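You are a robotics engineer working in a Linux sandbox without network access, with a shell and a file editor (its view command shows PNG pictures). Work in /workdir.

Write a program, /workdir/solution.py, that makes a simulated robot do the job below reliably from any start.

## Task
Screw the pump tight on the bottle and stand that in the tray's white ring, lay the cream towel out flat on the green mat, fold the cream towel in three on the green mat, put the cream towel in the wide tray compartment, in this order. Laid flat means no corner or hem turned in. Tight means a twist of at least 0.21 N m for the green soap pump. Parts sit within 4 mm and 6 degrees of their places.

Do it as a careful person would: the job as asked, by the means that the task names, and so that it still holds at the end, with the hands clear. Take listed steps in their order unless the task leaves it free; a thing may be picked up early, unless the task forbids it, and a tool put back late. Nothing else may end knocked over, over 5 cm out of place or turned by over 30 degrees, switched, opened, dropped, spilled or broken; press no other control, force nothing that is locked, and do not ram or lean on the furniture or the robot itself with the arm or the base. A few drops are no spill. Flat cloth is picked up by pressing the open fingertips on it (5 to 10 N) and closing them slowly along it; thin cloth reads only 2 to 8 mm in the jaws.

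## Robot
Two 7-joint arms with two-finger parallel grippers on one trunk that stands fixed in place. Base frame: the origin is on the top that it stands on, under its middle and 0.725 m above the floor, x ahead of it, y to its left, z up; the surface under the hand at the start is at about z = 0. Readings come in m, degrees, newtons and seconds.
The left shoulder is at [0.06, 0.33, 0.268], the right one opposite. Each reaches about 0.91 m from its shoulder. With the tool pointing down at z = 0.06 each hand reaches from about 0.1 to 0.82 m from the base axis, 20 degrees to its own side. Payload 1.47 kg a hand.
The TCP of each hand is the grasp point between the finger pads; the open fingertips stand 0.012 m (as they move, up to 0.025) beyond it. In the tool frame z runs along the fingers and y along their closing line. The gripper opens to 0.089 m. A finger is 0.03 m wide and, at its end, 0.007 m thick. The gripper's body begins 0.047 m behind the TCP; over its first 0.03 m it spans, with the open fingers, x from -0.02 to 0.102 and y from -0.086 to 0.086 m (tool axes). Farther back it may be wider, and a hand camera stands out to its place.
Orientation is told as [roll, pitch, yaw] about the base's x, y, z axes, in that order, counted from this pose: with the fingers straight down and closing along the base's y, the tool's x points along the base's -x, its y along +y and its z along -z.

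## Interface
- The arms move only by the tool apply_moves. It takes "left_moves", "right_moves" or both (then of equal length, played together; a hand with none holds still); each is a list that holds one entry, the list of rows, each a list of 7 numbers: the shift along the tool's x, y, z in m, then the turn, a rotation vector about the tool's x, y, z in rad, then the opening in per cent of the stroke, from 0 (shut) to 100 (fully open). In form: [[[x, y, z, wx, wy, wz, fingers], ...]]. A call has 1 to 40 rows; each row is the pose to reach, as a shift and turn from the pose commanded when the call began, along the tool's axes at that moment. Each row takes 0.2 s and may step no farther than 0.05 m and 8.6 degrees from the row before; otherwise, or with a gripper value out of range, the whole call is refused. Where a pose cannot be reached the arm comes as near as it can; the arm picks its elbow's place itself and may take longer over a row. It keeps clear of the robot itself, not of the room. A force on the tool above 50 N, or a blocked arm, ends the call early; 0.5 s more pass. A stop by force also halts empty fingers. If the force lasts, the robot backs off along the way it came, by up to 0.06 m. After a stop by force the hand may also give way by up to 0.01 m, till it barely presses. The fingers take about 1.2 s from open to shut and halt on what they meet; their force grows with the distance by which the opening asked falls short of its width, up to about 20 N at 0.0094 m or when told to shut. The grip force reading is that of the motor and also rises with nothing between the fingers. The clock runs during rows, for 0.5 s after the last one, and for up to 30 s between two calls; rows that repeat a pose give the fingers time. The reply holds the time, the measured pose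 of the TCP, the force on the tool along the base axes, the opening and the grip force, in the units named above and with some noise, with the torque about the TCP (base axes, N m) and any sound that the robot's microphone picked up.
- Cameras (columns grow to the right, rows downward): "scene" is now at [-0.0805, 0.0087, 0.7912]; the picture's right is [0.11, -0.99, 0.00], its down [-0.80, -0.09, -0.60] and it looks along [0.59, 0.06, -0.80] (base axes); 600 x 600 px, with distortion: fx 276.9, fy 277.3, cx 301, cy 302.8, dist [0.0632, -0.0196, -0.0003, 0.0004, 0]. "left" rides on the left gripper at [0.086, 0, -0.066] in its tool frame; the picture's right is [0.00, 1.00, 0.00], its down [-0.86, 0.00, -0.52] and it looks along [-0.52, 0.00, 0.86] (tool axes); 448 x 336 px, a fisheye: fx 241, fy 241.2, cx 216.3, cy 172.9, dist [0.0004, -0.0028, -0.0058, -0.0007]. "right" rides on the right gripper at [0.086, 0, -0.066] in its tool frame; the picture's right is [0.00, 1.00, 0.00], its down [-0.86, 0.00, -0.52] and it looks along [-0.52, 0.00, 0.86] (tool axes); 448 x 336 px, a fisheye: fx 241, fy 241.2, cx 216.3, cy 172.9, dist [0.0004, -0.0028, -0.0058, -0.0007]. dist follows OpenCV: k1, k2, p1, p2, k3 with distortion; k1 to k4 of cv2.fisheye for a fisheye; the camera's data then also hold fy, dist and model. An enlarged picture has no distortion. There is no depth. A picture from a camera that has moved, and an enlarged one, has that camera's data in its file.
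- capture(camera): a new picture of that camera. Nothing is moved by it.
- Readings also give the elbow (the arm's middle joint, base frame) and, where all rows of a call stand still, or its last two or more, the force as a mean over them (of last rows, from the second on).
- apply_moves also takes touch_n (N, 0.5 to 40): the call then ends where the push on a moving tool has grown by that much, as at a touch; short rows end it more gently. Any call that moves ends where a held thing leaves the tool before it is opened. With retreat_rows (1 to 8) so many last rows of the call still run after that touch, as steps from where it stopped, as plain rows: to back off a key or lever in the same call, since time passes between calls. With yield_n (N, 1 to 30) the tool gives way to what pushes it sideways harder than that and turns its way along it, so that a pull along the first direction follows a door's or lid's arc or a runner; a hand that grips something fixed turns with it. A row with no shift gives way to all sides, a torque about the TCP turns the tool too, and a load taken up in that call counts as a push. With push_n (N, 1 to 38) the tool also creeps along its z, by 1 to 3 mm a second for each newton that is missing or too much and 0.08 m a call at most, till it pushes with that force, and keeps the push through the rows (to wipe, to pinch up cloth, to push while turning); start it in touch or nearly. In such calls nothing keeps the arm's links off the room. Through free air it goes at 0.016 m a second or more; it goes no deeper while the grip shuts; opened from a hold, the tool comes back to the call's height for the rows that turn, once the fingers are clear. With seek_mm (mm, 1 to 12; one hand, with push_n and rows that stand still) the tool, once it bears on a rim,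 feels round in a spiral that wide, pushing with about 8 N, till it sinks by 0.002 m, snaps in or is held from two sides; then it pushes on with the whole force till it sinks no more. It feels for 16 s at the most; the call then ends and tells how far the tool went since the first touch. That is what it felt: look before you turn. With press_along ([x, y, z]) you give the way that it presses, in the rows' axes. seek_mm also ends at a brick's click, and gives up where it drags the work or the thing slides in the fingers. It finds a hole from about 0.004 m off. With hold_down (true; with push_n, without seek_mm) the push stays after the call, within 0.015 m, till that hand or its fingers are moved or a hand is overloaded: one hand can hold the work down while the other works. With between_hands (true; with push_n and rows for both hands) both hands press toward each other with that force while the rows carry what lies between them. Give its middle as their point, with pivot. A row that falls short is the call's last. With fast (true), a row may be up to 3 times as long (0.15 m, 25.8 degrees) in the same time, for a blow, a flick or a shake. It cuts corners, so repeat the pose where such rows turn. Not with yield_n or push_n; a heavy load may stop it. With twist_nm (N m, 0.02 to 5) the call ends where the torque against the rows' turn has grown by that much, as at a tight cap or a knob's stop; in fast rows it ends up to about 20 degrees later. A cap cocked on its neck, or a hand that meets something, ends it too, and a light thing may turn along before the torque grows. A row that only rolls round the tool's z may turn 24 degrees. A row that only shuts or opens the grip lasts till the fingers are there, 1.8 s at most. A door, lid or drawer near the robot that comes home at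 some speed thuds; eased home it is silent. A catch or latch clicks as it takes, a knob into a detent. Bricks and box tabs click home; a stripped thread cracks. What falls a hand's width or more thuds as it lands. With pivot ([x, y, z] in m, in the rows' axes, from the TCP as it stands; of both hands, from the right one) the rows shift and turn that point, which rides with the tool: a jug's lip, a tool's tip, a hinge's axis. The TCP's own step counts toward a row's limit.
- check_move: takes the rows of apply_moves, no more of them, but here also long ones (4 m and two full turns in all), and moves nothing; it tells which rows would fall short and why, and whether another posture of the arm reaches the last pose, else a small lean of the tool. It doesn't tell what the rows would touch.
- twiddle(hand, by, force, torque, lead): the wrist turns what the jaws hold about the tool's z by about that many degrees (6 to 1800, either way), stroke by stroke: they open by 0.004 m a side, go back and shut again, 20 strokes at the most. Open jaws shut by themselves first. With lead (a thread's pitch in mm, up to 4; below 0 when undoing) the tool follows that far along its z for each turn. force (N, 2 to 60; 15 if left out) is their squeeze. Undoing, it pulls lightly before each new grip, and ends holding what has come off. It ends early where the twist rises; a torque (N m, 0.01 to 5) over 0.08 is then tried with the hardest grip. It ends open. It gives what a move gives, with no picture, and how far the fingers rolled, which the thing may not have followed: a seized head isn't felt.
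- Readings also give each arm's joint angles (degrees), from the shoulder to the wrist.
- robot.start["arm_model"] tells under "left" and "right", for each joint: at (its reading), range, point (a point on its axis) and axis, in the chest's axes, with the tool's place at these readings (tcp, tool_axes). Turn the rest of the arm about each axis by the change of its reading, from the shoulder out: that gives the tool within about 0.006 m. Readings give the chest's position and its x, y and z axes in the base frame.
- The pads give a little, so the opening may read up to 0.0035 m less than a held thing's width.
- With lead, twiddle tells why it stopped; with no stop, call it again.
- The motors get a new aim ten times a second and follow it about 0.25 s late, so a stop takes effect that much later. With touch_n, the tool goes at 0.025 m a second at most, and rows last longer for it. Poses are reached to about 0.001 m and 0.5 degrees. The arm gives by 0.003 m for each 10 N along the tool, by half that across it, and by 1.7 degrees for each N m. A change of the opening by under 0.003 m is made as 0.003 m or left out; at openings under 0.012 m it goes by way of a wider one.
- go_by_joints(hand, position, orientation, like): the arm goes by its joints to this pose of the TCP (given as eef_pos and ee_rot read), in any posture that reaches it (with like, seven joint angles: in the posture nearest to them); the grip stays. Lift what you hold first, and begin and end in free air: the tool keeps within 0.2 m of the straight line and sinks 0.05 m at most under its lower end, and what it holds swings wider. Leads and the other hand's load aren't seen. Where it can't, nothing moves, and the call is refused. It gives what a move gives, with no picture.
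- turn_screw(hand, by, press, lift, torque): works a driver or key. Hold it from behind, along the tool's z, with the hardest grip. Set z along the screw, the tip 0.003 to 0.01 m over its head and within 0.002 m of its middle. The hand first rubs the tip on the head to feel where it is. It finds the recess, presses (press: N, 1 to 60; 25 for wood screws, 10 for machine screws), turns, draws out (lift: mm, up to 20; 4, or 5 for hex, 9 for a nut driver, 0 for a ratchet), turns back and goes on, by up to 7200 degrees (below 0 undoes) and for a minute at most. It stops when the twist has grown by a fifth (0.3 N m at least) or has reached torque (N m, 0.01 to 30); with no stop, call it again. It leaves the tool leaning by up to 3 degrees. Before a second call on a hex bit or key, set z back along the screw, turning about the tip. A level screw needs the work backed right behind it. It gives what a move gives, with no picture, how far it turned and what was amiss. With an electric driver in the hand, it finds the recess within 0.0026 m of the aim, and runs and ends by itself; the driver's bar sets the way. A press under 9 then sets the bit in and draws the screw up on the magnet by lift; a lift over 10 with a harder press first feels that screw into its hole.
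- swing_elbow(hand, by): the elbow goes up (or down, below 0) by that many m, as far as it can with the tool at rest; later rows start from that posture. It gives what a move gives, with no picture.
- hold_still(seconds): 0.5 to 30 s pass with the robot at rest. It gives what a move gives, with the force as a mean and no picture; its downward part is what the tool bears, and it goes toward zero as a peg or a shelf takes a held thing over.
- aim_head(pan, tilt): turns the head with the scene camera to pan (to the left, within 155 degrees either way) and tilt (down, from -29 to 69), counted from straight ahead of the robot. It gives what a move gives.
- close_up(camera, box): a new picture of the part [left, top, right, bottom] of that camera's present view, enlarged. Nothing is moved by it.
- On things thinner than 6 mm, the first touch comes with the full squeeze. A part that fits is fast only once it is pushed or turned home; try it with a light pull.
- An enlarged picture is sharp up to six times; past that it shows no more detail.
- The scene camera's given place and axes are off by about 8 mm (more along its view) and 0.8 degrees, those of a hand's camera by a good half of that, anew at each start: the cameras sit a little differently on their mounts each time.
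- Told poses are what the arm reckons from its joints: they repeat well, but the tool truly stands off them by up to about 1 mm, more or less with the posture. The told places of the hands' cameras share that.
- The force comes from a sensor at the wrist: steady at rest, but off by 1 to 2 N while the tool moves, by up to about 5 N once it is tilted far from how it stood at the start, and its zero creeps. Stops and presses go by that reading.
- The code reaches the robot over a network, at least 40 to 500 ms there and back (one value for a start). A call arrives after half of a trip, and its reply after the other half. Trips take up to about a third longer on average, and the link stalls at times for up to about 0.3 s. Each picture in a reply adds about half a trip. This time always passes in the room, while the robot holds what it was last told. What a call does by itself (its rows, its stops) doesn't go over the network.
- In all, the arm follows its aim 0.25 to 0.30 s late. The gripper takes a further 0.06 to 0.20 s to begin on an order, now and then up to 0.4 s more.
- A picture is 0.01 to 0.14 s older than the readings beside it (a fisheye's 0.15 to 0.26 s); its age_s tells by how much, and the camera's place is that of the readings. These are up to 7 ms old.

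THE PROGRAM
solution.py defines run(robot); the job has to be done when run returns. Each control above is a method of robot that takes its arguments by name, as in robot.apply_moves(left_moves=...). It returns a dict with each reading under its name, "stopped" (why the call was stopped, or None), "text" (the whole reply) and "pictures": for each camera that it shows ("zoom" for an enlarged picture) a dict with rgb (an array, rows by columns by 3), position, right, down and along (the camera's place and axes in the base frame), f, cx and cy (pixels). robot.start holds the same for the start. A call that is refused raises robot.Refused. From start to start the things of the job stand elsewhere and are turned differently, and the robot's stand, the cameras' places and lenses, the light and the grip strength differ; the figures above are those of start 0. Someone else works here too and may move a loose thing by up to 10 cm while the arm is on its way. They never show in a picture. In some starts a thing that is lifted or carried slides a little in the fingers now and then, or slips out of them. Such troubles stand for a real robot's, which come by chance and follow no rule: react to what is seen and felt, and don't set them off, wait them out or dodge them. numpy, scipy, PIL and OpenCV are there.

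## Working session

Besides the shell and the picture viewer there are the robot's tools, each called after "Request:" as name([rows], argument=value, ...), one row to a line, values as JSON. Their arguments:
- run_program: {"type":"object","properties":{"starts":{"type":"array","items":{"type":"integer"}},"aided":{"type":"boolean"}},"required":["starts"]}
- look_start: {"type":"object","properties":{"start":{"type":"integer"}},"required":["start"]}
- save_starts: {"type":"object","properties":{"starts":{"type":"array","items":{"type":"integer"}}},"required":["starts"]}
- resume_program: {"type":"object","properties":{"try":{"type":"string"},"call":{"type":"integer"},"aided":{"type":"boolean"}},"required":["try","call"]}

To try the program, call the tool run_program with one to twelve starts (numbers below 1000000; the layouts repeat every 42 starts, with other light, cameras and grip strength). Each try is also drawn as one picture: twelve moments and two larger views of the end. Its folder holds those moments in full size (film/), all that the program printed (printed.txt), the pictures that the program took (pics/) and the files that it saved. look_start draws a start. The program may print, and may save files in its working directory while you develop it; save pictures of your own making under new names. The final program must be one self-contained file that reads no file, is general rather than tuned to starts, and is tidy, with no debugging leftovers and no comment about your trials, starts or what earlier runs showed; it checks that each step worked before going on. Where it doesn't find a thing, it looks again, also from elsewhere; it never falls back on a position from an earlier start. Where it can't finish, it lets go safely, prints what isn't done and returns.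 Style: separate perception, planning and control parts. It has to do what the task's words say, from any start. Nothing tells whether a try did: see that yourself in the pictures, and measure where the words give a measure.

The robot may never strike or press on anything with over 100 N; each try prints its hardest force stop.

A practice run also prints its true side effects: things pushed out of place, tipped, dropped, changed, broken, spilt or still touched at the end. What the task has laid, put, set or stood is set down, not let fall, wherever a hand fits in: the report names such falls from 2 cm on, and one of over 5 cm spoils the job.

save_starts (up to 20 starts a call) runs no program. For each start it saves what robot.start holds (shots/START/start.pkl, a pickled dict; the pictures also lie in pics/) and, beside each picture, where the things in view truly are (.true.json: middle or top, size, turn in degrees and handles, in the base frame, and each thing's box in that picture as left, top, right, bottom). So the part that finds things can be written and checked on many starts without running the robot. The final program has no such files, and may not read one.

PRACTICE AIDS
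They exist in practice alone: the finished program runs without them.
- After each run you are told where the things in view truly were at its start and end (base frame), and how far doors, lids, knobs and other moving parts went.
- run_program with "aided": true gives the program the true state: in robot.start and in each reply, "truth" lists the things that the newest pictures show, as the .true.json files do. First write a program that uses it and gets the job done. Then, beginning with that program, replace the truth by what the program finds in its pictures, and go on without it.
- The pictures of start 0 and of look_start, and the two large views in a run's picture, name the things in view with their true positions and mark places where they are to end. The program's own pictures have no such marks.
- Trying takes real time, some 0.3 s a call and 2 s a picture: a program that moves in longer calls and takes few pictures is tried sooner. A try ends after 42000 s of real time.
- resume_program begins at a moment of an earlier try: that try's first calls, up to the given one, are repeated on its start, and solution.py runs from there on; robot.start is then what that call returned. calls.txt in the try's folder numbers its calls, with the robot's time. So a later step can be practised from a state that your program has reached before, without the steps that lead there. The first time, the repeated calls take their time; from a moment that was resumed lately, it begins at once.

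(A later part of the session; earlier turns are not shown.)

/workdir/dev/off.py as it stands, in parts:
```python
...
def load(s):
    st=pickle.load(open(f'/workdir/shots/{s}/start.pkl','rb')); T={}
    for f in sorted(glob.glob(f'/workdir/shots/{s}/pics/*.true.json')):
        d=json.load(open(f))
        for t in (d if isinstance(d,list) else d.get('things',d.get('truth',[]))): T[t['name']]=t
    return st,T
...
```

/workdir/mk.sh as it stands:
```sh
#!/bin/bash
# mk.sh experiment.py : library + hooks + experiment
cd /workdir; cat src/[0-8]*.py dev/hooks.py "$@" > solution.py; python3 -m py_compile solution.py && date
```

```bash
cd /workdir; cat src/40_rig.py src/45_eyes.py src/50_pump.py
```

```text
# ---------------------------------------------------------------- control

def percent(opening):
    return float(np.clip(100 * opening / STROKE, 0, 100))


def tip_reach(opening):
    """How far the fingertips stand beyond the TCP."""
    return float(np.interp(opening, [0, 0.03, 0.058, 0.08, 0.089], [0.025, 0.0245, 0.0215, 0.0160, 0.012]))


class Rig:
    """The robot, commanded in the base frame."""

    def __init__(self, robot, planner):
        self.robot, self.planner = robot, planner
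        self.reply = robot.start
        self.grip = {hand: 100.0 if self.gap(hand) > 0.02 else 0.0 for hand in HANDS}

    def pose(self, hand):
        return np.array(self.reply[hand + "_eef_pos"]), axes_from_reading(self.reply[hand + "_ee_rot"])

    def gap(self, hand):
        return self.reply[hand + "_finger_gap"]

    def force(self, hand):
        return np.array(self.reply[hand + "_force"])

    def torque(self, hand):
        return np.array(self.reply[hand + "_wrist_torque"])

    def joints(self):
        return {hand: np.radians(self.reply[hand + "_joint angles"]) for hand in HANDS}

    def stopped(self):
        return self.reply["stopped"] or ""

    def lost_hold(self):
        return "left the tool" in self.stopped()

    def fell_short(self):
        return "out of reach" in self.reply["text"]

    def aim_head(self, pan, tilt):
        self.reply = self.robot.aim_head(pan=pan, tilt=tilt)

    def wait(self, seconds):
        self.reply = self.robot.hold_still(seconds=seconds)

    def send(self, rows, **options):
        """Plays rows that are given in the tool frames; False if the call ended early."""
        self.reply = self.robot.apply_moves(**{hand + "_moves": [r] for hand, r in rows.items()}, **options)
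        for hand, r in rows.items():
            self.grip[hand] = r[-1][6]
        return not (self.stopped() or self.fell_short())

    def _rows(self, hand, poses, grip):
        origin, axes = self.pose(hand)
        return [[*map(float, axes.T @ (p - origin)), *map(float, Rotation.from_matrix(axes.T @ r).as_rotvec()), grip]
                for p, r in poses]

    def follow(self, scripts, step=0.04, step_angle=7.5, grips=None, rest=0, **options):
        """Takes each hand through its list of poses, together; False if they didn't get through."""
        ways = {hand: [self.pose(hand)] + list(poses) for hand, poses in scripts.items()}
        counts = [max(steps_between(way[i], way[i + 1], step, step_angle) for way in ways.values())
                  for i in range(len(next(iter(scripts.values()))))]
        tracks = {hand: [pose for a, b, n in zip(way, way[1:], counts) for pose in interpolate(a, b, n)] + way[-1:] * rest
                  for hand, way in ways.items()}
        grips = {**self.grip, **(grips or {})}
        for first in range(0, sum(counts) + rest, 40):
            if not self.send({hand: self._rows(hand, track[first:first + 40], grips[hand])
                              for hand, track in tracks.items()}, **options):
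                return False
        return True

    def move(self, hand, *poses, grip=None, **options):
        return self.follow({hand: poses}, grips=None if grip is None else {hand: grip}, **options)

    def shift(self, hand, offset, **options):
        position, axes = self.pose(hand)
        return self.move(hand, (position + offset, axes), **options)

    def set_fingers(self, hands, *grips, **options):
        """Opens or shuts through the given openings (per cent) with the tools at rest."""
        return self.send({hand: [[0.0] * 6 + [float(g)] for g in grips] for hand in hands}, **options)

    def swing_to(self, hand, posture, ignore=()):
        """Goes by the joints to a posture, in free air."""
        arm = self.planner.arms[hand]
        if np.abs(posture - self.joints()[hand]).max() < 0.02:
            return True
        for q in self.planner.route(hand, posture, self.joints(), ignore):
            tcp, axes = arm.forward(q[None])[:2]
            try:
                self.reply = self.robot.go_by_joints(hand=hand, position=tcp[0].tolist(), like=np.degrees(q).tolist(),
                                                     orientation=reading_from_axes(axes[0]).tolist())
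            except self.robot.Refused:
                return False
            if self.stopped():
                return False
        return True

    def begin(self, hand, plans, ignore=()):
        """Brings the hand to the first pose of the best plan that it can get to; gives that plan, or None."""
        for plan in plans[:1] + plans[1:24:4]:
            if self.swing_to(hand, plan.joints[0], ignore):
                return plan
            if self.lost_hold():
                break
        return None

    def rest(self, hand):
        return self.swing_to(hand, REST_POSTURE)


class Eyes:
    """Takes pictures, moving a hand's camera where that is needed, and hands them to the perception."""

    def __init__(self, rig):
        self.rig, self.planner, self.room = rig, rig.planner, rig.planner.room
        self.errors = {camera: np.zeros(6) for camera in MOUNT_ERROR}
        self.whole = {camera: (self._place(camera), Picture(data)) for camera, data in rig.reply["pictures"].items()}
        self.casts = {camera: colour_cast([picture]) for camera, (_, picture) in self.whole.items()}

    def _place(self, camera):
        return self.rig.pose(camera) if camera in HANDS else (np.zeros(3), np.eye(3))

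    def _camera(self, camera):
        """The camera's last whole picture, as if it were taken from where the camera is now."""
        (then, then_axes), picture = self.whole[camera]
        now, axes = self._place(camera)
        return picture.carried(axes @ then_axes.T, now - axes @ then_axes.T @ then)

    def _capture(self, camera):
        picture = Picture(self.rig.robot.capture(camera=camera)["pictures"][camera], self.casts[camera])
        self.whole[camera] = self._place(camera), picture
        return picture

    def picture(self, camera, around=None, radius=None):
        """A picture from the calibrated camera; with `around`, enlarged on a ball of that radius about that point."""
        view = self._camera(camera)
        if around is None:
            return corrected(self._capture(camera), view.axes, self.errors[camera])
        height, width = view.rgb.shape[:2]
        half = min(view.f * np.arctan(radius / np.linalg.norm(around - view.position)), height / 2)
        u, v = np.clip(view.project(around), half, np.array([width, height]) - half)
        box = [int(round(edge)) for edge in (u - half, v - half, u + half, v + half)]
        data = self.rig.robot.close_up(camera=camera, box=box)["pictures"]["zoom"]
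        return corrected(Picture(data, self.casts[camera]), view.axes, self.errors[camera])

    def visit(self, hand, target, distance, yaws=range(0, 360, 30), steepest=90):
        """Brings a hand's camera to look at a target; False if the arm finds no such view."""
        views = [(yaw, steepest - less, more) for yaw in yaws for less in (0, 15, 30, 45) for more in (1.0, 1.2)]
        scripts = [[viewpoint(target, yaw, distance * more, depression)] for yaw, depression, more in views]
        costs = [(steepest - depression) / 15 + 3 * (more - 1) for _, depression, more in views]
        if not self.rig.begin(hand, self.planner.one(hand, scripts, self.rig.joints(), costs)):
            return False
        self.rig.set_fingers([hand], *[self.rig.grip[hand]] * 2)
        return True

    def survey(self):
        """Finds the mat and the tray, and calibrates all cameras on the mat's edges."""
        rig, room = self.rig, self.room
        shots = [(camera, picture.axes, Picture(picture.data, self.casts[camera])) for camera, (_, picture) in self.whole.items()]

        def shoot(camera):
            picture = self._capture(camera)
            shots.append((camera, picture.axes, picture))
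        for hand in HANDS:
            rig.rest(hand)
        for camera in MOUNT_ERROR:
            shoot(camera)
        for pan in (None, 0, 45, -45):
            if pan is not None:
                rig.aim_head(pan, 55)
                shoot("scene")
            pictures = [shot[2] for shot in shots]
            mat, mat_seen = find_rectangle(pictures, MAT_SIZE, 0.0, MAT, [TABLE])
            tray, tray_seen = find_rectangle(pictures, TRAY_SIZE, 0.012, TRAY, [MAT, TABLE])
            if mat_seen > 0.3 and tray_seen > 0.6:
                break
        else:
            raise Failure("the mat or the tray is not in sight")
        room.mat, room.tray = mat, tray
        room.things["survey"] = np.array([[*tray.centre[:2], 0.0, 0.24]])
        target = at_height(mat.centre, 0.0) + [max(0.0, 0.25 - mat.centre[0]), 0, 0]
        for hand in HANDS:
            for yaw in (90, 180, 270):
                if self.visit(hand, target, 0.42, (yaw - 15, yaw, yaw + 15)):
                    shoot(hand)
            rig.rest(hand)
        del room.things["survey"]
        self.casts = {camera: colour_cast([p for c, _, p in shots if c == camera]) for camera in MOUNT_ERROR}
        shots = [(camera, mount, Picture(picture.data, self.casts[camera])) for camera, mount, picture in shots]
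        room.mat, self.errors = calibrate(shots, mat)
        self.overviews = [corrected(picture, mount, self.errors[camera]) for camera, mount, picture in shots]
        room.tray = refine_tray(self.overviews, tray)

    def hidden(self, picture, camera):
        """Tells which points the robot's own parts hide from a camera."""
        joints = self.rig.joints()
        parts = [POLE_BALLS + [0, 0, 0, 0.012], [[0.06, 0.33 * side, 0.0, 0.08] for side in (1, -1)], [[0, 0, 0.0, 0.052]]]
        parts += [np.column_stack([self.planner.arms[hand].balls(joints[hand][None])[0], BALL_RADII + 0.008])
                  for hand in HANDS if hand != camera]
        balls = np.vstack(parts)
        balls = balls[np.linalg.norm(balls[:, :3] - picture.position, axis=1) > 0.15]
        return lambda points: behind_balls(picture.position, points, balls)

    def towel(self, camera="scene", around=None, radius=0.36):
        """The towel's outline; by default all of the mat is looked at."""
        around = self.room.mat.centre if around is None else at_height(around, 0.0)
        picture = self.picture(camera, around, radius) if camera == "scene" else self.picture(camera)
        return Outline(picture, around, radius, self.hidden(picture, camera))


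# ---------------------------------------------------------------- the job: the pump and the bottle

PICK_LEAN = 20.0
COLLAR_ON_RIM = 0.1055          # heights of the collar's middle over the table, with the bottle on the tray's floor
COLLAR_ON_THREAD = 0.099
COLLAR_SEATED = 0.093
GRIP_ABOVE_COLLAR = 0.016
TIGHT_TWIST = 0.30


class Held:
    """A part with an axis, as it sits in a hand."""

    def __init__(self, pose, point, axis):
        self.point, self.axis = pose[1].T @ (point - pose[0]), pose[1].T @ axis

    def upright(self, point, axes):
        """The tool pose close to `axes` that stands the part upright at a point."""
        axes = Rotation.align_vectors([UP], [axes @ self.axis])[0].as_matrix() @ axes
        return point - axes @ self.point, axes


def bottle_balls(foot, top=0.09):
    return np.array([[foot[0], foot[1], z, 0.028 if z < 0.07 else 0.02] for z in np.arange(0.025, top, 0.03)])


def search_offsets(spacing):
    """Level offsets at which to feel for a hole, the nearest first."""
    return [np.zeros(3)] + [heading(yaw) * spacing for yaw in (0, 180, 60, 240, 120, 300)] \
        + [heading(yaw) * spacing * 1.73 for yaw in (30, 210, 90, 270, 150, 330)]


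class Dispenser:
    """Puts the pump into the bottle, screws it tight and stands the bottle in the ring."""

    def __init__(self, rig, eyes):
        self.rig, self.eyes, self.planner, self.room = rig, eyes, rig.planner, rig.planner.room

    def feel_in(self, hand, place, above, seated, spacing):
        """Lowers a held part at place(offset, height), trying round about until it goes in below `seated`."""
        rig = self.rig
        for offset in search_offsets(spacing):
            rig.move(hand, place(offset, above), step=0.012)
            rig.move(hand, place(offset, seated - 0.006), step=0.0022, touch_n=2.2)
            if rig.pose(hand)[0][2] < place(offset, seated)[0][2]:
                return True
            rig.move(hand, place(offset, above), step=0.012)
        return False

    def pick_plans(self, hand, pump):
        axes = tool(bearing(-pump.axis), PICK_LEAN)
        grip = pump.collar - axes[:, 2] * 0.0145 + UP * 0.0015
        return self.planner.one(hand, [[(grip + UP * 0.11, axes), (grip, axes), (grip + UP * 0.17, axes)]], self.rig.joints())

    def insertion_plans(self, hand, held, foot):
        scripts = []
        for yaw in range(0, 360, 15):
            axes = tool(yaw, PICK_LEAN - 90)
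            above, seated = (held.upright(at_height(foot, z), axes) for z in (0.205, COLLAR_ON_THREAD))
            back = -heading(bearing(above[1][:, 2])) * 0.06
            scripts.append([(above[0] + back, above[1]), above, seated, (seated[0] + back, above[1]), (above[0] + back, above[1])])
        return self.planner.one(hand, scripts, self.rig.joints(), ignore=["bottle"])

    def screw_plans(self, hand, collar, nozzle):
        grip = collar + UP * GRIP_ABOVE_COLLAR
        scripts = [[(grip + UP * 0.11, tool(yaw)), (grip, tool(yaw)), (grip, tool(yaw - 90)), (grip, tool(yaw - 180))]
                   for yaw in (nozzle, nozzle + 180)]
        return self.planner.one(hand, scripts, self.rig.joints(), ignore=["bottle"])

    def roll(self, hand, angle, step, **options):
        """Rolls the tool clockwise as seen from its back; gives the angle that it went."""
        rig, before = self.rig, self.rig.pose(hand)[1]
        count = int(np.ceil(abs(angle) / step))
        rig.send({hand: [[0, 0, 0, 0, 0, float(np.radians(angle * k / count)), rig.grip[hand]] for k in range(1, count + 1)]}, **options)
        went = bearing((before.T @ rig.pose(hand)[1])[:, 0])
        return angle / 2 + wrap(went - angle / 2)

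    def run_down(self, hand):
        """Turns the collar down by half turns while the bottle stands; ends holding it, with the wrist turned back."""
        rig, total = self.rig, 0.0
        start = rig.pose(hand)
        for _ in range(6):
            rig.set_fingers([hand], 0)
            rig.set_fingers([hand], 0, 0, push_n=6)
            top = rig.pose(hand)[0][2]
            went = self.roll(hand, 180, 12, push_n=6, twist_nm=0.2)
            sunk = top - rig.pose(hand)[0][2]
            total += sunk
            self.eyes.note("stroke", (went, sunk, total))
            rig.set_fingers([hand], 100)
            self.roll(hand, -went, 22)
            rig.move(hand, (start[0] - UP * min(total, 0.006), start[1]))
            if total > 0.0035 and sunk < 0.001:
                break
        rig.set_fingers([hand], 0)

    def handover_plans(self, hand):
        """Plans for lifting the bottle to where the other hand can take its body from the side."""
        rig, holder = self.rig, OTHER[hand]
        now = rig.pose(hand)
        spots = [at_height(now[0], 0) + (np.array([0.42, 0.0, 0.0]) - at_height(now[0], 0)) * share for share in (0, 0.35, 0.7, 1.0)]
        best = None
        for (far, spot), height in itertools.product(enumerate(spots), (0.22, 0.28)):
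            grip, yaw = at_height(spot, height), bearing(-now[1][:, 0])
            body = grip - UP * (GRIP_ABOVE_COLLAR + 0.055)
            turns = [tool(yaw), tool(yaw - 90), tool(yaw - 180)]
            mine = [[(at_height(now[0], 0.18), now[1]), (grip, now[1])] + [(grip, axes) for axes in turns]]
            theirs = [[(body - heading(way) * 0.1, tool(way, lean))] * 2 + [(body - heading(way) * 0.004, tool(way, lean))] * 3
                      for way in range(0, 360, 15) for lean in (90,)]
            plans = self.planner.both({hand: mine, holder: theirs}, rig.joints(), from_here=[hand], ignore=["bottle"], touching=True)
            if plans and (best is None or plans[hand].merit - 0.4 * far - 10 * height > best[0]):
                best = plans[hand].merit - 0.4 * far - 10 * height, plans
```

```bash
cd /workdir; cat src/60_towel.py dev/hooks.py dev/e7.py dev/e8.py dev/off.py
```

```text
# ---------------------------------------------------------------- the job: the towel

HANG_HEIGHT = 0.52
LONG_SPAN = TOWEL_SIZE[0] - 0.035


class Cloth:
    """The hands' skills with the towel."""

    def __init__(self, rig, planner, eyes):
        self.rig, self.planner, self.eyes, self.room = rig, planner, eyes, planner.room
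        self.site = choose_site(self.room)
        self.holds = {}

    def pinch(self, hand, pinch):
        """Pinches the cloth from the hover pose; False if the jaws close on nothing."""
        rig = self.rig
        rig.move(hand, pinch.pose(0.045), grip=percent(PINCH_OPENING), step=0.03)
        rig.move(hand, pinch.pose(0.008), step=0.01, touch_n=3)
        down = (rig.pose(hand)[1].T @ -UP).tolist()
        rig.set_fingers([hand], percent(PINCH_OPENING), 60, 40, 20, 0, push_n=8, press_along=down)
        rig.shift(hand, UP * 0.012, step=0.012)
        if rig.gap(hand) < 0.0015:
            self.let_go([hand])
            return False
        self.holds[hand] = pinch
        return True

    def let_go(self, hands):
        rig = self.rig
        rig.set_fingers(hands, 25, 50, 70)
        rig.follow({hand: [(rig.pose(hand)[0] + UP * 0.09, rig.pose(hand)[1])] for hand in hands}, step=0.03)
        for hand in hands:
            self.holds.pop(hand, None)

    def trail_scripts(self, hand, pinch):
        """Lifts the towel by one point and draws it down again, so that its lowest corner lies out on the mat."""
        aside = self.site.along * SIDE[hand]
        tail, outlet = self.site.centre - aside * 0.07, bearing(-aside)
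        way = [tail + UP * HANG_HEIGHT, tail + aside * 0.08 + UP * 0.44, tail + aside * 0.25 + UP * 0.31]
        return [([pinch.held(point, outlet + slack, leans(hand, point)[k]) for point in way], abs(slack) / 120 + 0.1 * k)
                for slack in (0, -60, 60, -120, 120) for k in range(3)]

    def take_one(self, corner):
        """Pinches a corner with the hand that suits and trails the towel; gives that hand."""
        rig, best = self.rig, []
        for hand in HANDS:
            ways = [(pinch, pinch.approach() + [pinch.pose(0.2)] + script, pinch.cost + cost)
                    for pinch in corner_pinches(self.room, corner) for script, cost in self.trail_scripts(hand, pinch)]
            plans = self.planner.one(hand, [w[1] for w in ways], rig.joints(), [w[2] for w in ways]) if ways else []
            if plans:
                best.append((plans[0].merit, hand, plans, ways))
        if not best:
            return None
        _, hand, plans, ways = max(best, key=lambda b: b[0])
        plan = rig.begin(hand, plans)
        self.eyes.confirm(hand, corner)
        if not self.pinch(hand, ways[plan.index][0]):
            return None
        rig.move(hand, *plan.poses[2:4], step=0.03, rest=8)
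        rig.move(hand, *plan.poses[4:], step=0.02)
        return hand

    def lay_scripts(self, hand, pinch, span, drop, sense):
        """Holds the towel up by two points `span` apart and lays it down, drawing it along `sense` times x."""
        site = self.site
        aside, onward = site.along * SIDE[hand], -site.across * sense
        end = site.centre + aside * span / 2 + onward * (drop / 2 - 0.018)
        start = end - onward * (drop + 0.02)
        outlet = bearing(-aside - onward * (0.9 if drop > 0.22 else 0.3))
        middle = site.centre + aside * 0.15 + UP * (drop + 0.09)
        way = [middle, middle + aside * (span / 2 - 0.15), start + UP * (drop + 0.04), start + onward * 0.07 + UP * (drop - 0.02),
               end - onward * 0.04 + UP * (LAY_HEIGHT + 0.015), end + UP * LAY_HEIGHT]
        return [([pinch.held(point, outlet + slack, leans(hand, point)[k]) for point in way], abs(slack) / 40 + 0.2 * k)
                for slack in (0, -30, 30, -70, 70) for k in range(3)]

    def plan_two(self, corners, span, drop, sense):
        """Plans pinching the given corners, with what the other hand already holds, and laying the towel down."""
        rig, ways = self.rig, {}
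        for hand in HANDS:
            if hand in corners:
                starts = [(p, p.approach() + [p.pose(0.07)], p.cost) for p in corner_pinches(self.room, corners[hand])]
            else:
                starts = [(self.holds[hand], [rig.pose(hand)] * 3, 0.0)]
            ways[hand] = [(pinch, start + script, cost + extra) for pinch, start, cost in starts
                          for script, extra in self.lay_scripts(hand, pinch, span, drop, sense)]
            if not ways[hand]:
                return None
        plans = self.planner.both({h: [w[1] for w in ways[h]] for h in HANDS}, rig.joints(),
                                  {h: [w[2] for w in ways[h]] for h in HANDS}, [h for h in HANDS if h not in corners])
        for hand in plans or ():
            plans[hand].pinch = ways[hand][plans[hand].index][0]
        return plans

    def stretch(self, limit):
        """Draws the hands apart until the cloth is taut; gives the distance between them."""
        rig = self.rig
        (left, left_axes), (right, right_axes) = rig.pose("left"), rig.pose("right")
        more = unit(left - right) * (limit - np.linalg.norm(left - right)) / 2
        rig.follow({"left": [(left + more, left_axes)], "right": [(right - more, right_axes)]}, step=0.004, touch_n=3)
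        return float(np.linalg.norm(rig.pose("left")[0] - rig.pose("right")[0]))

    def take_two(self, corners, span, drop, senses):
        """Pinches the corners, stretches the towel between the hands and lays it down; gives the span felt."""
        rig = self.rig
        options = [(plans, cost) for sense, cost in senses for plans in [self.plan_two(corners, span, drop, sense)] if plans]
        if not options:
            return None
        plans = max(options, key=lambda option: option[0]["left"].merit - option[1])[0]
        for hand in corners:
            rig.begin(hand, [plans[hand]])
            self.eyes.confirm(hand, corners[hand])
        for hand in corners:
            if not self.pinch(hand, plans[hand].pinch):
                return None
        rig.follow({hand: plans[hand].poses[2:4] for hand in HANDS}, step=0.03)
        felt = self.stretch(span + 0.05)
        self.eyes.note("stretched", felt)
        wider = {hand: self.site.along * SIDE[hand] * (felt - 0.012 - span) / 2 for hand in HANDS}
        way = {hand: [(p + wider[hand], r) for p, r in plans[hand].poses[4:]] for hand in HANDS}
        rig.follow({hand: way[hand][:2] for hand in HANDS}, step=0.025, rest=6)
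        self.eyes.note("hanging", felt)
        rig.follow({hand: way[hand][2:] for hand in HANDS}, step=0.018)
        return felt


import pickle as _pk, time as _tm, traceback as _tb
np.set_printoptions(precision=4,suppress=True,linewidth=200)
_LOG=open('log.txt','w')
def log(*a): print(*a,file=_LOG,flush=True)
class Spy:
    def __init__(s,r):
        s._r=r; s.start=r.start; s.Refused=r.Refused; s.n=0; s.t0=_tm.time(); s.truth={}; s.last=r.start; s.keep=[]; s._note(r.start)
    def _note(s,r):
        for t in r.get('truth',[]): s.truth[t['name']]=t
    def __getattr__(s,name):
        f=getattr(s._r,name)
        def call(**k):
            s.n+=1
            try: r=f(**k)
            except s.Refused as e:
                log(f'#{s.n} {name} REFUSED {str(e)[:250]}'); raise
            s._note(r)
            if name in('capture','close_up'):
                pic=r['pictures'][k['camera'] if name=='capture' else 'zoom']
                cv2.imwrite(f'p{s.n:03d}.png',pic['rgb'][:,:,::-1])
                _pk.dump(dict(pic=pic,camera=k['camera'],truth=dict(s.truth),reply={a:b for a,b in s.last.items() if a not in('pictures','text')}),open(f'p{s.n:03d}.pkl','wb'))
                log(f'#{s.n} {name} {k}')
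            elif 'clock' in r:
                s.last=r
                hs=[h for h in HANDS if h+'_moves' in k or k.get('hand')==h] or HANDS
                o={a:b for a,b in k.items() if not a.endswith('_moves') and a not in('position','orientation','like','hand')}
                ex=[x[:170] for x in r['text'].split('\n') if not x.startswith(('left_','right_','clock','chest','head')) and 'joints allow' not in x]
                for h in hs:
                    log(f"#{s.n} {name[:5]} {o or ''} t={r['clock']}/{_tm.time()-s.t0:.0f} {h[0]} p={r[h+'_eef_pos']} r={r[h+'_ee_rot']} F={r[h+'_force']} T={r[h+'_wrist_torque']} g={r[h+'_finger_gap']}/{r[h+'_grasp_force']}".replace(', ',','))
                if ex: log('      >>',ex)
            else: log(f'#{s.n} {name}',r['text'][:250])
            return r
        return call
def tw(spy):
    t=spy.truth.get('cream towel')
    if t: log('   towel',t['own_corners'],t['lies_open'],t['top_z'])
    return t
def tp(spy):
    for n in('green soap pump','ribbed bottle'):
        t=spy.truth.get(n)
        if t: log('   ',n,t['centre'],'yaw',t['yaw'],'tilt',t['tilt'],{k:v for k,v in t.items() if k not in('name','centre','yaw','tilt','size','foot_top_z','box')})
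def true_room(spy):
    room=Room(); T=spy.truth
    room.mat=Box(T['green mat']['top'],T['green mat']['yaw'],T['green mat']['size'])
    t=T['washstand tray']; room.tray=Box(t['centre'],t['yaw'],t['size'][:2])
    if 'ribbed bottle' in T:
        c=T['ribbed bottle']['centre']; room.things['bottle']=np.array([[c[0],c[1],z,r] for z,r in((0.025,0.028),(0.055,0.028),(0.085,0.018))])
    return room
class Corner:
    def __init__(s,point,inward): s.point,s.inward=at_height(point,0),inward
class TruthEyes:
    def __init__(s,spy,rig): s.spy,s.rig=spy,rig
    def C(s): return np.array(s.spy.truth['cream towel']['own_corners'])
    def confirm(s,hand,corner): s.rig.picture(hand); log('   corner',corner.point,corner.inward)
    def note(s,what,v=None,pic=False):
        log('NOTE',what,v); tw(s.spy)
        if pic or what=='hanging': s.rig.picture('scene',s.site.centre+UP*0.05,0.36)
def bis(C,i,j,k): return bearing(unit(at_height(C[j]-C[i],0))+unit(at_height(C[k]-C[i],0)))
def run(robot):
    spy=Spy(robot); room=true_room(spy); pl=Planner(robot.start,room); rig=Rig(spy,pl); eyes=TruthEyes(spy,rig)
    try:
        cl=Cloth(rig,pl,eyes); site=eyes.site=cl.site; log('site',site.centre,site.yaw)
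        rig.rest('left'); rig.rest('right'); eyes.note('start',pic=True)
        C=eyes.C(); d=turn(UP,-45)@unit(at_height(C[3]-C[2],0))
        hand=cl.take_one(Corner(C[2],bearing(d))); eyes.note('trailed',hand,True); o=OTHER[hand]
        C=eyes.C(); senses=[(1,0),(-1,0)]
        felt=cl.take_two({o:Corner(C[0],bearing(C[2]-C[0]))},0.42,0.2,senses); eyes.note('M',felt)
        cl.let_go([o]); rig.rest(o); eyes.note('M free',pic=True)
        C=eyes.C()
        felt=cl.take_two({o:Corner(C[1],bis(C,1,0,2))},LONG_SPAN,0.24,senses); eyes.note('laid',felt)
        cl.let_go(HANDS); rig.rest('left'); rig.rest('right'); eyes.note('free',pic=True)
    except Exception: log(_tb.format_exc()); print('EXC')
class P_: pass
def true_pump(spy):
    T=spy.truth; P=T['green soap pump']; p=P_(); c=np.array(P['centre']); h=np.array(T['green soap pump head']['centre'])
    if P['tilt']<30: p.axis=UP; p.nozzle=bearing(h-c)
    else:
        a=heading(P['yaw']+90); p.axis=a*np.sign(a@(h-c))
    p.collar=c+0.034*p.axis; return p
def survey(spy,rig,eyes):
    eyes.survey(); tr=true_room(spy); room=eyes.room
    d=lambda x,y:f'{1000*(x.centre-y.centre)[0]:5.1f} {1000*(x.centre-y.centre)[1]:5.1f} {wrap(x.yaw-y.yaw,180):5.1f}'
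    log('SURVEY mat',d(room.mat,tr.mat),'tray',d(room.tray,tr.tray)); log('errors',eyes.errors); room.things.update(tr.things)
    _pk.dump(dict(errors=eyes.errors,casts=eyes.casts),open('cal.pkl','wb'))
    real=eyes.picture
    def picture(*a,**k):
        p=real(*a,**k); _pk.dump(dict(pic=p.data,cast=p.cast,camera=a[0],truth=dict(spy.truth),pose={h:rig.pose(h) for h in HANDS},joints=rig.joints()),open(f'c{spy.n:03d}.pkl','wb')); return p
    eyes.picture=picture
    def note(what,v=None): log('NOTE',what,v); (tp if eyes.stage=='pump' else tw)(spy)
    eyes.note=note
def exp_pump(spy,rig,eyes,var):
    eyes.stage='pump'; D=Dispenser(rig,eyes); T=spy.truth; pump=true_pump(spy); B=at_height(T['ribbed bottle']['centre'],0)
    t=T['washstand tray']; ring=Box(t['centre'],t['yaw'],[1,1]).world(-0.09,-0.07)
    hand='right' if pump.collar[1]<0.03 else 'left'; o=OTHER[hand]
    eyes.visit(hand,eyes.room.tray.centre,0.36); eyes.picture(hand)
    eyes.visit(hand,ring,0.22); eyes.picture(hand,ring,0.07)
    eyes.visit(hand,B,0.26); eyes.picture(hand,B+UP*0.04,0.07)
    plan=rig.begin(hand,D.pick_plans(hand,pump)); rig.wait(0.5); eyes.picture(hand,pump.collar,0.06)
    pump=true_pump(spy); g,R=D.pick_plans(hand,pump)[0].poses[1]
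    rig.move(hand,(g+UP*0.04,R),grip=55); rig.move(hand,(g,R),step=0.015)
    rig.set_fingers([hand],0); held=Held(rig.pose(hand),pump.collar,pump.axis); held.point[1]=0
    rig.move(hand,(g+UP*0.17,R))
    plan=rig.begin(hand,D.insertion_plans(hand,held,B)); rig.wait(0.5); R=plan.poses[0][1]
    p,Rm=rig.pose(hand); eyes.picture(hand,p+Rm@(held.point+held.axis*0.015),0.04); eyes.picture(hand,B+UP*0.05,0.07); eyes.note('before insertion')
    B=at_height(T['ribbed bottle']['centre'],0)
    place=lambda off,z:held.upright(B+off+UP*z,R)
    rig.move(hand,place(0,0.205),place(0,0.115),step=0.02); eyes.note('above')
    eyes.note('felt',D.feel_in(hand,place,0.110,0.1025,0.0017))
    rig.set_fingers([hand],50,70); rig.move(hand,*plan.poses[3:]); eyes.note('released')
    pump=true_pump(spy)
    plan=rig.begin(hand,D.screw_plans(hand,pump.collar,pump.nozzle)); rig.set_fingers([hand],100,100); eyes.picture(hand,pump.collar,0.07)
    rig.move(hand,plan.poses[1],step=0.025); D.run_down(hand)
    plans=D.handover_plans(hand); log('handover',plans[hand].poses[1][0],plans[o].index*15,plans[hand].merit)
    rig.begin(o,[plans[o]]); rig.move(hand,*plans[hand].poses[:2],step=0.02,rest=2); eyes.note('lifted'); eyes.picture(hand,rig.pose(hand)[0]-UP*0.05,0.07); eyes.picture(o)
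    rig.move(o,plans[o].poses[2],step=0.02); rig.set_fingers([o],70,62,0); rig.wait(0.5); eyes.note('held')
    t0=rig.torque(hand)[2]
    went=D.roll(hand,150,5,twist_nm=0.1); rig.wait(0.5); eyes.note('snug',(went,rig.torque(hand)[2]-t0))
    for k in range(14):
        went=D.roll(hand,4,2); rig.wait(0.5); log('TWIST',round(went,1),rig.torque(hand)[2]-t0,rig.torque(o)[2],T['green soap pump']['yaw'],T['ribbed bottle']['yaw'])
        if abs(rig.torque(hand)[2]-t0)>var: break
    rig.set_fingers([o],100); rig.move(o,plans[o].poses[0],step=0.03); rig.rest(o); eyes.note('tight')
    p,R=rig.pose(hand); rig.move(hand,(at_height(ring,0.16)+R[:,0]*0.05,R),step=0.025,rest=2); eyes.picture(hand); eyes.picture(hand,ring+UP*0.04,0.08)
    B=np.array(T['ribbed bottle']['centre']); eyes.note('over ring')
    rig.move(hand,(at_height(p,0)*0+at_height(ring,0.135),R),step=0.02); rig.move(hand,(at_height(ring,0.1),R),step=0.003,touch_n=2.5); eyes.note('down')
    rig.set_fingers([hand],100); rig.shift(hand,UP*0.12,rest=2); eyes.picture(hand,ring+UP*0.05,0.08)
def run(robot):
    spy=Spy(robot); pl=Planner(robot.start,Room()); rig=Rig(spy,pl); eyes=Eyes(rig)
    x=tuple(spy.truth['washstand tray']['centre'][:2])
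    V={(0.563,-0.204):0.3,(0.544,-0.109):0.45,(0.227,0.002):0.7,(0.382,-0.501):0.3,(0.34,-0.32):0.35}
    var=V[min(V,key=lambda k:np.hypot(k[0]-x[0],k[1]-x[1]))]
    try: survey(spy,rig,eyes); exp_pump(spy,rig,eyes,var)
    except Exception: log(_tb.format_exc()); print('EXC')
# offline helper: loads the library
import glob,pickle,json,sys
src=''.join(open(f).read() for f in sorted(glob.glob('/workdir/src/[0-8]*.py')))
exec(compile(src,'lib','exec'),globals())
np.set_printoptions(precision=4,suppress=True,linewidth=200)
def load(s):
    st=pickle.load(open(f'/workdir/shots/{s}/start.pkl','rb')); T={}
    for f in sorted(glob.glob(f'/workdir/shots/{s}/pics/*.true.json')):
        d=json.load(open(f))
        for t in (d if isinstance(d,list) else d.get('things',d.get('truth',[]))): T[t['name']]=t
    return st,T
def true_room(T):
    room=Room()
    room.mat=Box(T['green mat']['top'],T['green mat']['yaw'],T['green mat']['size'])
    t=T['washstand tray']; room.tray=Box(t['centre'],t['yaw'],t['size'][:2])
    if 'ribbed bottle' in T:
        c=T['ribbed bottle']['centre']; room.things['bottle']=np.array([[c[0],c[1],z,r] for z,r in((0.025,0.028),(0.055,0.028),(0.085,0.018))])
    return room
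def why(arm,room,q):
    b=arm.balls(q); radii, elbow, wrist, hand = BALL_RADII, FIRST_ELBOW_BALL, FIRST_WRIST_BALL, FIRST_HAND_BALL
    return dict(wrist_base=ball_gaps(b[:, wrist:], radii[wrist:], b[:, :elbow], radii[:elbow]),
      hand_fore=ball_gaps(b[:, hand:], radii[hand:], b[:, elbow:wrist + 2], radii[elbow:wrist + 2]) + 0.01,
      pole=ball_gaps(b[:, 4:], radii[4:], POLE_BALLS[:, :3], POLE_BALLS[:, 3]),room=room.gap(b),joints=arm.room_in_joints(q))
def loadpic(f,fix=True):
    d=pickle.load(open(f,'rb')); p=Picture(d['pic']); p=Picture(d['pic'],colour_cast([p])); T=d['truth']
    if fix:
        room=true_room(T); mat,err=calibrate([(d['camera'],p.axes,p)],room.mat); p=corrected(p,p.axes,err[d['camera']])
        ch=turn(UP,room.mat.yaw-mat.yaw); p=p.carried(ch,room.mat.centre-ch@mat.centre)
    return p,T
def draw_outline(o,scale=0.6):
    im=np.clip(o.view.colours*1.4,0,255).astype(np.uint8)[:,:,::-1].copy()
    f=lambda P:tuple(int(round(v)) for v in((np.asarray(P)[:2]-o.view.origin[:2])/o.view.cell)[::-1])
    im[o.unseen]=im[o.unseen]//2+np.array([100,0,0],np.uint8)
    for q in o.points[::2]: cv2.circle(im,f(q),0,(0,255,255),-1)
    for c in o.corners: cv2.line(im,f(c.point),f(c.point+heading(c.inward)*0.025),(0,0,255),2)
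    for _,a,b in o.long_sides()[:1]: cv2.line(im,f(a.point),f(b.point),(0,255,0),1)
    im=im[::-1,::-1].copy(); n=len(im)
    for c in o.corners:
        x,y=f(c.point); cv2.putText(im,f'{c.fault:.1f}',(n-x,n-y),0,0.6,(255,255,255),2)
    return im
```

```bash
cd /workdir; ./mk.sh dev/e8.py; python3 - <<'E'
exec(open('/workdir/dev/off.py').read())
for s in (0,1,11,29,2):
    st,T=load(s); print(s,T['washstand tray']['centre'],T['washstand tray']['yaw'])
st,T=load(0)
for k,v in T.items(): print(k,v)
E
```

```text
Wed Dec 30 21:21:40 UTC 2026
0 [0.563, -0.204, 0.01] 77.0
1 [0.544, -0.109, 0.01] -104.0
11 [0.227, 0.002, 0.01] 171.0
29 [0.382, -0.501, 0.01] 178.0
2 [0.34, -0.32, 0.01] -10.0
washstand tray {'name': 'washstand tray', 'centre': [0.563, -0.204, 0.01], 'size': [0.26, 0.32, 0.02], 'yaw': 77.0, 'tilt': 0, 'foot_top_z': [0.0, 0.02], 'box': [334, 256, 422, 343]}
ribbed bottle {'name': 'ribbed bottle', 'centre': [0.5, -0.164, 0.051], 'size': [0.05, 0.05, 0.09], 'yaw': 77.0, 'tilt': 0, 'foot_top_z': [0.006, 0.096], 'box': [362, 290, 380, 315]}
green soap pump {'name': 'green soap pump', 'centre': [0.625, -0.195, 0.02], 'size': [0.029, 0.029, 0.094], 'yaw': -6.0, 'tilt': 90, 'foot_top_z': [0.001, 0.039], 'box': [364, 275, 387, 283]}
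cream towel {'name': 'cream towel', 'centre': [0.355, 0.223, 0.018], 'corners': [[0.484, 0.124, 0.003], [0.429, 0.3, 0.003], [0.284, 0.317, 0.006], [0.265, 0.15, 0.007]], 'top_z': 0.058, 'own_corners': [[0.265, 0.15, 0.007], [0.408, 0.131, 0.003], [0.484, 0.124, 0.003], [0.272, 0.19, 0.058]], 'lies_open': 0.32, 'box': [216, 303, 287, 365]}
green mat {'name': 'green mat', 'top': [0.385, 0.12, 0.0], 'size': [0.5, 0.4], 'yaw': -90.0}
wide tray compartment {'name': 'wide tray compartment', 'top': [0.571, -0.17, 0.005], 'size': [0.178, 0.306], 'yaw': 77.0}
green soap pump head {'name': 'green soap pump head', 'centre': [0.638, -0.132, 0.018], 'handles': [[0.633, -0.124, 0.021]], 'moves': 'slides', 'axis': [-0.11, -0.99, -0.01], 'now': -0.0, 'shut_open': [0.0, 0.009], 'box': [357, 272, 365, 279]}
blank module {'name': 'blank module', 'centre': [0.285, 0.392, 0.016], 'size': [0.022, 0.045, 0.032], 'yaw': -87.0, 'tilt': 0, 'foot_top_z': [0.0, 0.032], 'box': [185, 336, 199, 353]}
blue barred rocker {'name': 'blue barred rocker', 'centre': [0.375, 0.433, 0.021], 'size': [0.021, 0.044, 0.008], 'yaw': -90.0, 'tilt': 0, 'foot_top_z': [0.017, 0.025], 'box': [184, 313, 195, 326]}
red switch module {'name': 'red switch module', 'centre': [0.285, 0.448, 0.018], 'size': [0.022, 0.045, 0.036], 'yaw': -92.0, 'tilt': 0, 'foot_top_z': [0.0, 0.036], 'box': [166, 334, 182, 351]}
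red barred rocker {'name': 'red barred rocker', 'centre': [0.375, 0.485, 0.021], 'size': [0.021, 0.044, 0.008], 'yaw': -90.0, 'tilt': 0, 'foot_top_z': [0.017, 0.025], 'box': [168, 311, 180, 324]}
```

Request:
run_program(starts=[0,1,11,29,2], aided=true)

```text
start 0: the program ran to its end; ended at 128 s after 88 calls; force stops 0; side effects: none; picture: runs/012_start0/film.png
truly, at the start (base frame, m): washstand tray middle [0.563, -0.204, 0.01], turned 77.0 degrees; ribbed bottle middle [0.5, -0.164, 0.051], turned 77.0 degrees; green soap pump middle [0.625, -0.195, 0.02], turned -6.0 degrees; cream towel middle [0.355, 0.223, 0.018], its own corners [[0.265, 0.15, 0.007], [0.408, 0.131, 0.003], [0.484, 0.124, 0.003], [0.272, 0.19, 0.058]], 32% lying open; green mat top [0.385, 0.12, 0.0], turned -90.0 degrees; wide tray compartment top [0.571, -0.17, 0.005], turned 77.0 degrees; green soap pump head middle [0.638, -0.132, 0.018], slid to -0.0 (shut 0.0, open 0.009); blank module middle [0.285, 0.392, 0.016], turned -87.0 degrees; blue barred rocker middle [0.375, 0.433, 0.021], turned -90.0 degrees; red switch module middle [0.285, 0.448, 0.018], turned -92.0 degrees; red barred rocker middle [0.375, 0.485, 0.021], turned -90.0 degrees
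truly, at the end (base frame, m): washstand tray middle [0.563, -0.204, 0.01], turned 77.0 degrees; ribbed bottle middle [0.453, -0.141, 0.033], turned 56.0 degrees; green soap pump middle [0.442, -0.133, 0.033], turned 10.0 degrees; cream towel middle [0.355, 0.223, 0.018], its own corners [[0.265, 0.15, 0.007], [0.408, 0.131, 0.003], [0.484, 0.124, 0.003], [0.272, 0.19, 0.058]], 32% lying open; green mat top [0.385, 0.12, 0.0], turned -90.0 degrees; wide tray compartment top [0.571, -0.17, 0.005], turned 77.0 degrees; green soap pump head middle [0.39, -0.097, 0.043], slid to -0.0 (shut 0.0, open 0.009); blue barred rocker middle [0.375, 0.433, 0.021], turned -90.0 degrees; blank module middle [0.285, 0.392, 0.016], turned -87.0 degrees; red switch module middle [0.285, 0.448, 0.018], turned -92.0 degrees; red barred rocker middle [0.375, 0.485, 0.021], turned -90.0 degrees; rocker board middle [0.375, 0.485, 0.011], turned -90.0 degrees; yellow switch module middle [0.287, 0.504, 0.018], turned -86.0 degrees; yellow barred rocker middle [0.375, 0.537, 0.021], turned -90.0 degrees; socket guard middle [0.21, 0.47, 0.011], turned -105.0 degrees
truly, parts that move: green soap pump head slides from 0 (shut) to 9 (open) mm: -0 at the start, -0 to -0 on the way, -0 at the end
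EXC

start 1: the program ran to its end; ended at 221 s after 152 calls; force stops 0; side effects: wash bottle/cap is still touched; wash bottle pump is still touched; picture: runs/012_start1/film.png
truly, at the start (base frame, m): washstand tray middle [0.544, -0.109, 0.01], turned -104.0 degrees; ribbed bottle middle [0.606, -0.15, 0.051], turned -104.0 degrees; green soap pump middle [0.482, -0.118, 0.02], turned 173.0 degrees; cream towel middle [0.158, -0.064, 0.019], its own corners [[0.213, -0.169, 0.007], [0.239, -0.072, 0.007], [0.27, 0.057, 0.006], [0.172, -0.147, 0.052]], 31% lying open; green mat top [0.18, -0.015, 0.0], turned 0.0 degrees; wide tray compartment top [0.536, -0.143, 0.005], turned -104.0 degrees; green soap pump head middle [0.468, -0.18, 0.018], slid to -0.0 (shut 0.0, open 0.009)
truly, at the end (base frame, m): washstand tray middle [0.544, -0.109, 0.01], turned -104.0 degrees; ribbed bottle middle [0.5, -0.055, 0.198], turned -122.0 degrees; green soap pump middle [0.499, -0.055, 0.205], turned 75.0 degrees; cream towel middle [0.158, -0.064, 0.019], its own corners [[0.213, -0.169, 0.007], [0.239, -0.072, 0.007], [0.27, 0.057, 0.006], [0.172, -0.147, 0.052]], 31% lying open; green mat top [0.18, -0.015, 0.0], turned 0.0 degrees; wide tray compartment top [0.536, -0.143, 0.005], turned -104.0 degrees; green soap pump head middle [0.493, -0.055, 0.269], slid to -0.0 (shut 0.0, open 0.009)
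truly, parts that move: green soap pump head slides from 0 (shut) to 9 (open) mm: -0 at the start, -0 to -0 on the way, -0 at the end
solution.py:917: UserWarning: Gimbal lock detected. Setting third angle to zero since it is not possible to uniquely determine all angles.
  if self.swing_to(hand, plan.joints[0], ignore):

start 11: the program ran to its end; ended at 239 s after 166 calls; force stops 0; side effects: none; picture: runs/012_start11/film.png
truly, at the start (base frame, m): washstand tray middle [0.227, 0.002, 0.01], turned 171.0 degrees; ribbed bottle middle [0.191, -0.063, 0.051], turned 171.0 degrees; green soap pump middle [0.214, 0.063, 0.02], turned 88.0 degrees; cream towel middle [0.595, 0.026, 0.019], its own corners [[0.595, 0.136, 0.006], [0.522, 0.061, 0.005], [0.444, -0.04, 0.005], [0.62, 0.104, 0.055]], 31% lying open; green mat top [0.52, 0.015, 0.0], turned -180.0 degrees; wide tray compartment top [0.193, 0.008, 0.005], turned 171.0 degrees; green soap pump head middle [0.15, 0.072, 0.018], slid to -0.0 (shut 0.0, open 0.009); blank module middle [0.792, 0.115, 0.016], turned -177.0 degrees
truly, at the end (base frame, m): washstand tray middle [0.227, 0.002, 0.01], turned 171.0 degrees; ribbed bottle middle [0.33, 0.057, 0.051], turned -19.0 degrees; green soap pump middle [0.33, 0.057, 0.059], turned 168.0 degrees; cream towel middle [0.595, 0.026, 0.019], its own corners [[0.595, 0.136, 0.006], [0.522, 0.061, 0.005], [0.444, -0.04, 0.005], [0.62, 0.104, 0.055]], 31% lying open; green mat top [0.52, 0.015, 0.0], turned -180.0 degrees; wide tray compartment top [0.193, 0.008, 0.005], turned 171.0 degrees; green soap pump head middle [0.324, 0.06, 0.123], slid to -0.0 (shut 0.0, open 0.009)
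truly, parts that move: green soap pump head slides from 0 (shut) to 9 (open) mm: -0 at the start, -0 to -0 on the way, -0 at the end
solution.py:917: UserWarning: Gimbal lock detected. Setting third angle to zero since it is not possible to uniquely determine all angles.
  if self.swing_to(hand, plan.joints[0], ignore):

start 29: the program ran to its end; ended at 187 s after 110 calls; force stops 0; side effects: none; picture: runs/012_start29/film.png
truly, at the start (base frame, m): washstand tray middle [0.382, -0.501, 0.01], turned 178.0 degrees; ribbed bottle middle [0.354, -0.57, 0.051], turned 178.0 degrees; green soap pump middle [0.361, -0.442, 0.02], turned 94.0 degrees; cream towel middle [0.431, -0.162, 0.019], its own corners [[0.325, -0.198, 0.007], [0.415, -0.258, 0.023], [0.544, -0.283, 0.005], [0.348, -0.164, 0.059]], 32% lying open; green mat top [0.385, -0.18, 0.0], turned -90.0 degrees; wide tray compartment top [0.347, -0.499, 0.005], turned 178.0 degrees; blank module middle [0.285, 0.092, 0.016], turned -87.0 degrees; blue barred rocker middle [0.375, 0.133, 0.021], turned -90.0 degrees; red switch module middle [0.285, 0.148, 0.018], turned -92.0 degrees; red barred rocker middle [0.375, 0.185, 0.021], turned -90.0 degrees; rocker board middle [0.375, 0.185, 0.011], turned -90.0 degrees; yellow switch module middle [0.287, 0.204, 0.018], turned -86.0 degrees; yellow barred rocker middle [0.375, 0.237, 0.021], turned -90.0 degrees; socket guard middle [0.21, 0.17, 0.011], turned -105.0 degrees
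truly, at the end (base frame, m): washstand tray middle [0.382, -0.501, 0.01], turned 178.0 degrees; ribbed bottle middle [0.477, -0.435, 0.051], turned -26.0 degrees; green soap pump middle [0.477, -0.435, 0.059], turned -179.0 degrees; cream towel middle [0.431, -0.162, 0.019], its own corners [[0.325, -0.198, 0.007], [0.414, -0.257, 0.022], [0.543, -0.284, 0.005], [0.348, -0.164, 0.059]], 32% lying open; green mat top [0.385, -0.18, 0.0], turned -90.0 degrees; wide tray compartment top [0.347, -0.499, 0.005], turned 178.0 degrees; green soap pump head middle [0.471, -0.435, 0.123], slid to -0.0 (shut 0.0, open 0.009); switch plate leaflet middle [0.579, 0.4, 0.133], turned -90.0 degrees; yellow barred rocker middle [0.375, 0.237, 0.021], turned -90.0 degrees; blue switch module middle [0.286, 0.26, 0.018], turned -93.0 degrees; red barred rocker middle [0.375, 0.185, 0.021], turned -90.0 degrees; yellow switch module middle [0.287, 0.204, 0.018], turned -86.0 degrees; rocker board middle [0.375, 0.185, 0.011], turned -90.0 degrees; socket module middle [0.207, 0.248, 0.016], turned -86.0 degrees; plate cover middle [0.35, 0.535, 0.032], turned -90.0 degrees; blue barred rocker middle [0.375, 0.133, 0.021], turned -90.0 degrees
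truly, parts that move: green soap pump head slides from 0 (shut) to 9 (open) mm: -0 at the start, -0 to -0 on the way, -0 at the end
solution.py:917: UserWarning: Gimbal lock detected. Setting third angle to zero since it is not possible to uniquely determine all angles.
  if self.swing_to(hand, plan.joints[0], ignore):

start 2: the program ran to its end; ended at 189 s after 109 calls; force stops 0; side effects: none; picture: runs/012_start2/film.png
truly, at the start (base frame, m): washstand tray middle [0.34, -0.32, 0.01], turned -10.0 degrees; ribbed bottle middle [0.378, -0.256, 0.051], turned -10.0 degrees; green soap pump middle [0.352, -0.382, 0.02], turned -94.0 degrees; cream towel middle [0.335, 0.081, 0.019], its own corners [[0.229, 0.029, 0.005], [0.329, -0.005, 0.005], [0.463, -0.025, 0.004], [0.25, 0.072, 0.056]], 32% lying open; green mat top [0.385, 0.02, 0.0], turned -90.0 degrees; wide tray compartment top [0.375, -0.327, 0.005], turned -10.0 degrees; green soap pump head middle [0.416, -0.392, 0.018], slid to -0.0 (shut 0.0, open 0.009); blank module middle [0.285, 0.292, 0.016], turned -87.0 degrees; blue barred rocker middle [0.375, 0.333, 0.021], turned -90.0 degrees; red switch module middle [0.285, 0.348, 0.018], turned -92.0 degrees; red barred rocker middle [0.375, 0.385, 0.021], turned -90.0 degrees; rocker board middle [0.375, 0.385, 0.011], turned -90.0 degrees
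truly, at the end (base frame, m): washstand tray middle [0.341, -0.32, 0.01], turned -10.0 degrees; ribbed bottle middle [0.237, -0.373, 0.051], turned 145.0 degrees; green soap pump middle [0.237, -0.373, 0.059], turned 3.0 degrees; cream towel middle [0.335, 0.081, 0.019], its own corners [[0.229, 0.029, 0.005], [0.329, -0.005, 0.005], [0.463, -0.025, 0.004], [0.25, 0.072, 0.056]], 32% lying open; green mat top [0.385, 0.02, 0.0], turned -90.0 degrees; wide tray compartment top [0.375, -0.327, 0.005], turned -10.0 degrees; green soap pump head middle [0.243, -0.373, 0.123], slid to -0.0 (shut 0.0, open 0.009); blue barred rocker middle [0.375, 0.333, 0.021], turned -90.0 degrees; red barred rocker middle [0.375, 0.385, 0.021], turned -90.0 degrees; red switch module middle [0.285, 0.348, 0.018], turned -92.0 degrees; blank module middle [0.285, 0.292, 0.016], turned -87.0 degrees; yellow barred rocker middle [0.375, 0.437, 0.021], turned -90.0 degrees; yellow switch module middle [0.287, 0.404, 0.018], turned -86.0 degrees; rocker board middle [0.375, 0.385, 0.011], turned -90.0 degrees; blue switch module middle [0.286, 0.46, 0.018], turned -93.0 degrees; socket guard middle [0.21, 0.37, 0.011], turned -105.0 degrees
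truly, parts that move: green soap pump head slides from 0 (shut) to 9 (open) mm: -0 at the start, -0 to -0 on the way, -0 at the end
solution.py:917: UserWarning: Gimbal lock detected. Setting third angle to zero since it is not possible to uniquely determine all angles.
  if self.swing_to(hand, plan.joints[0], ignore):
```

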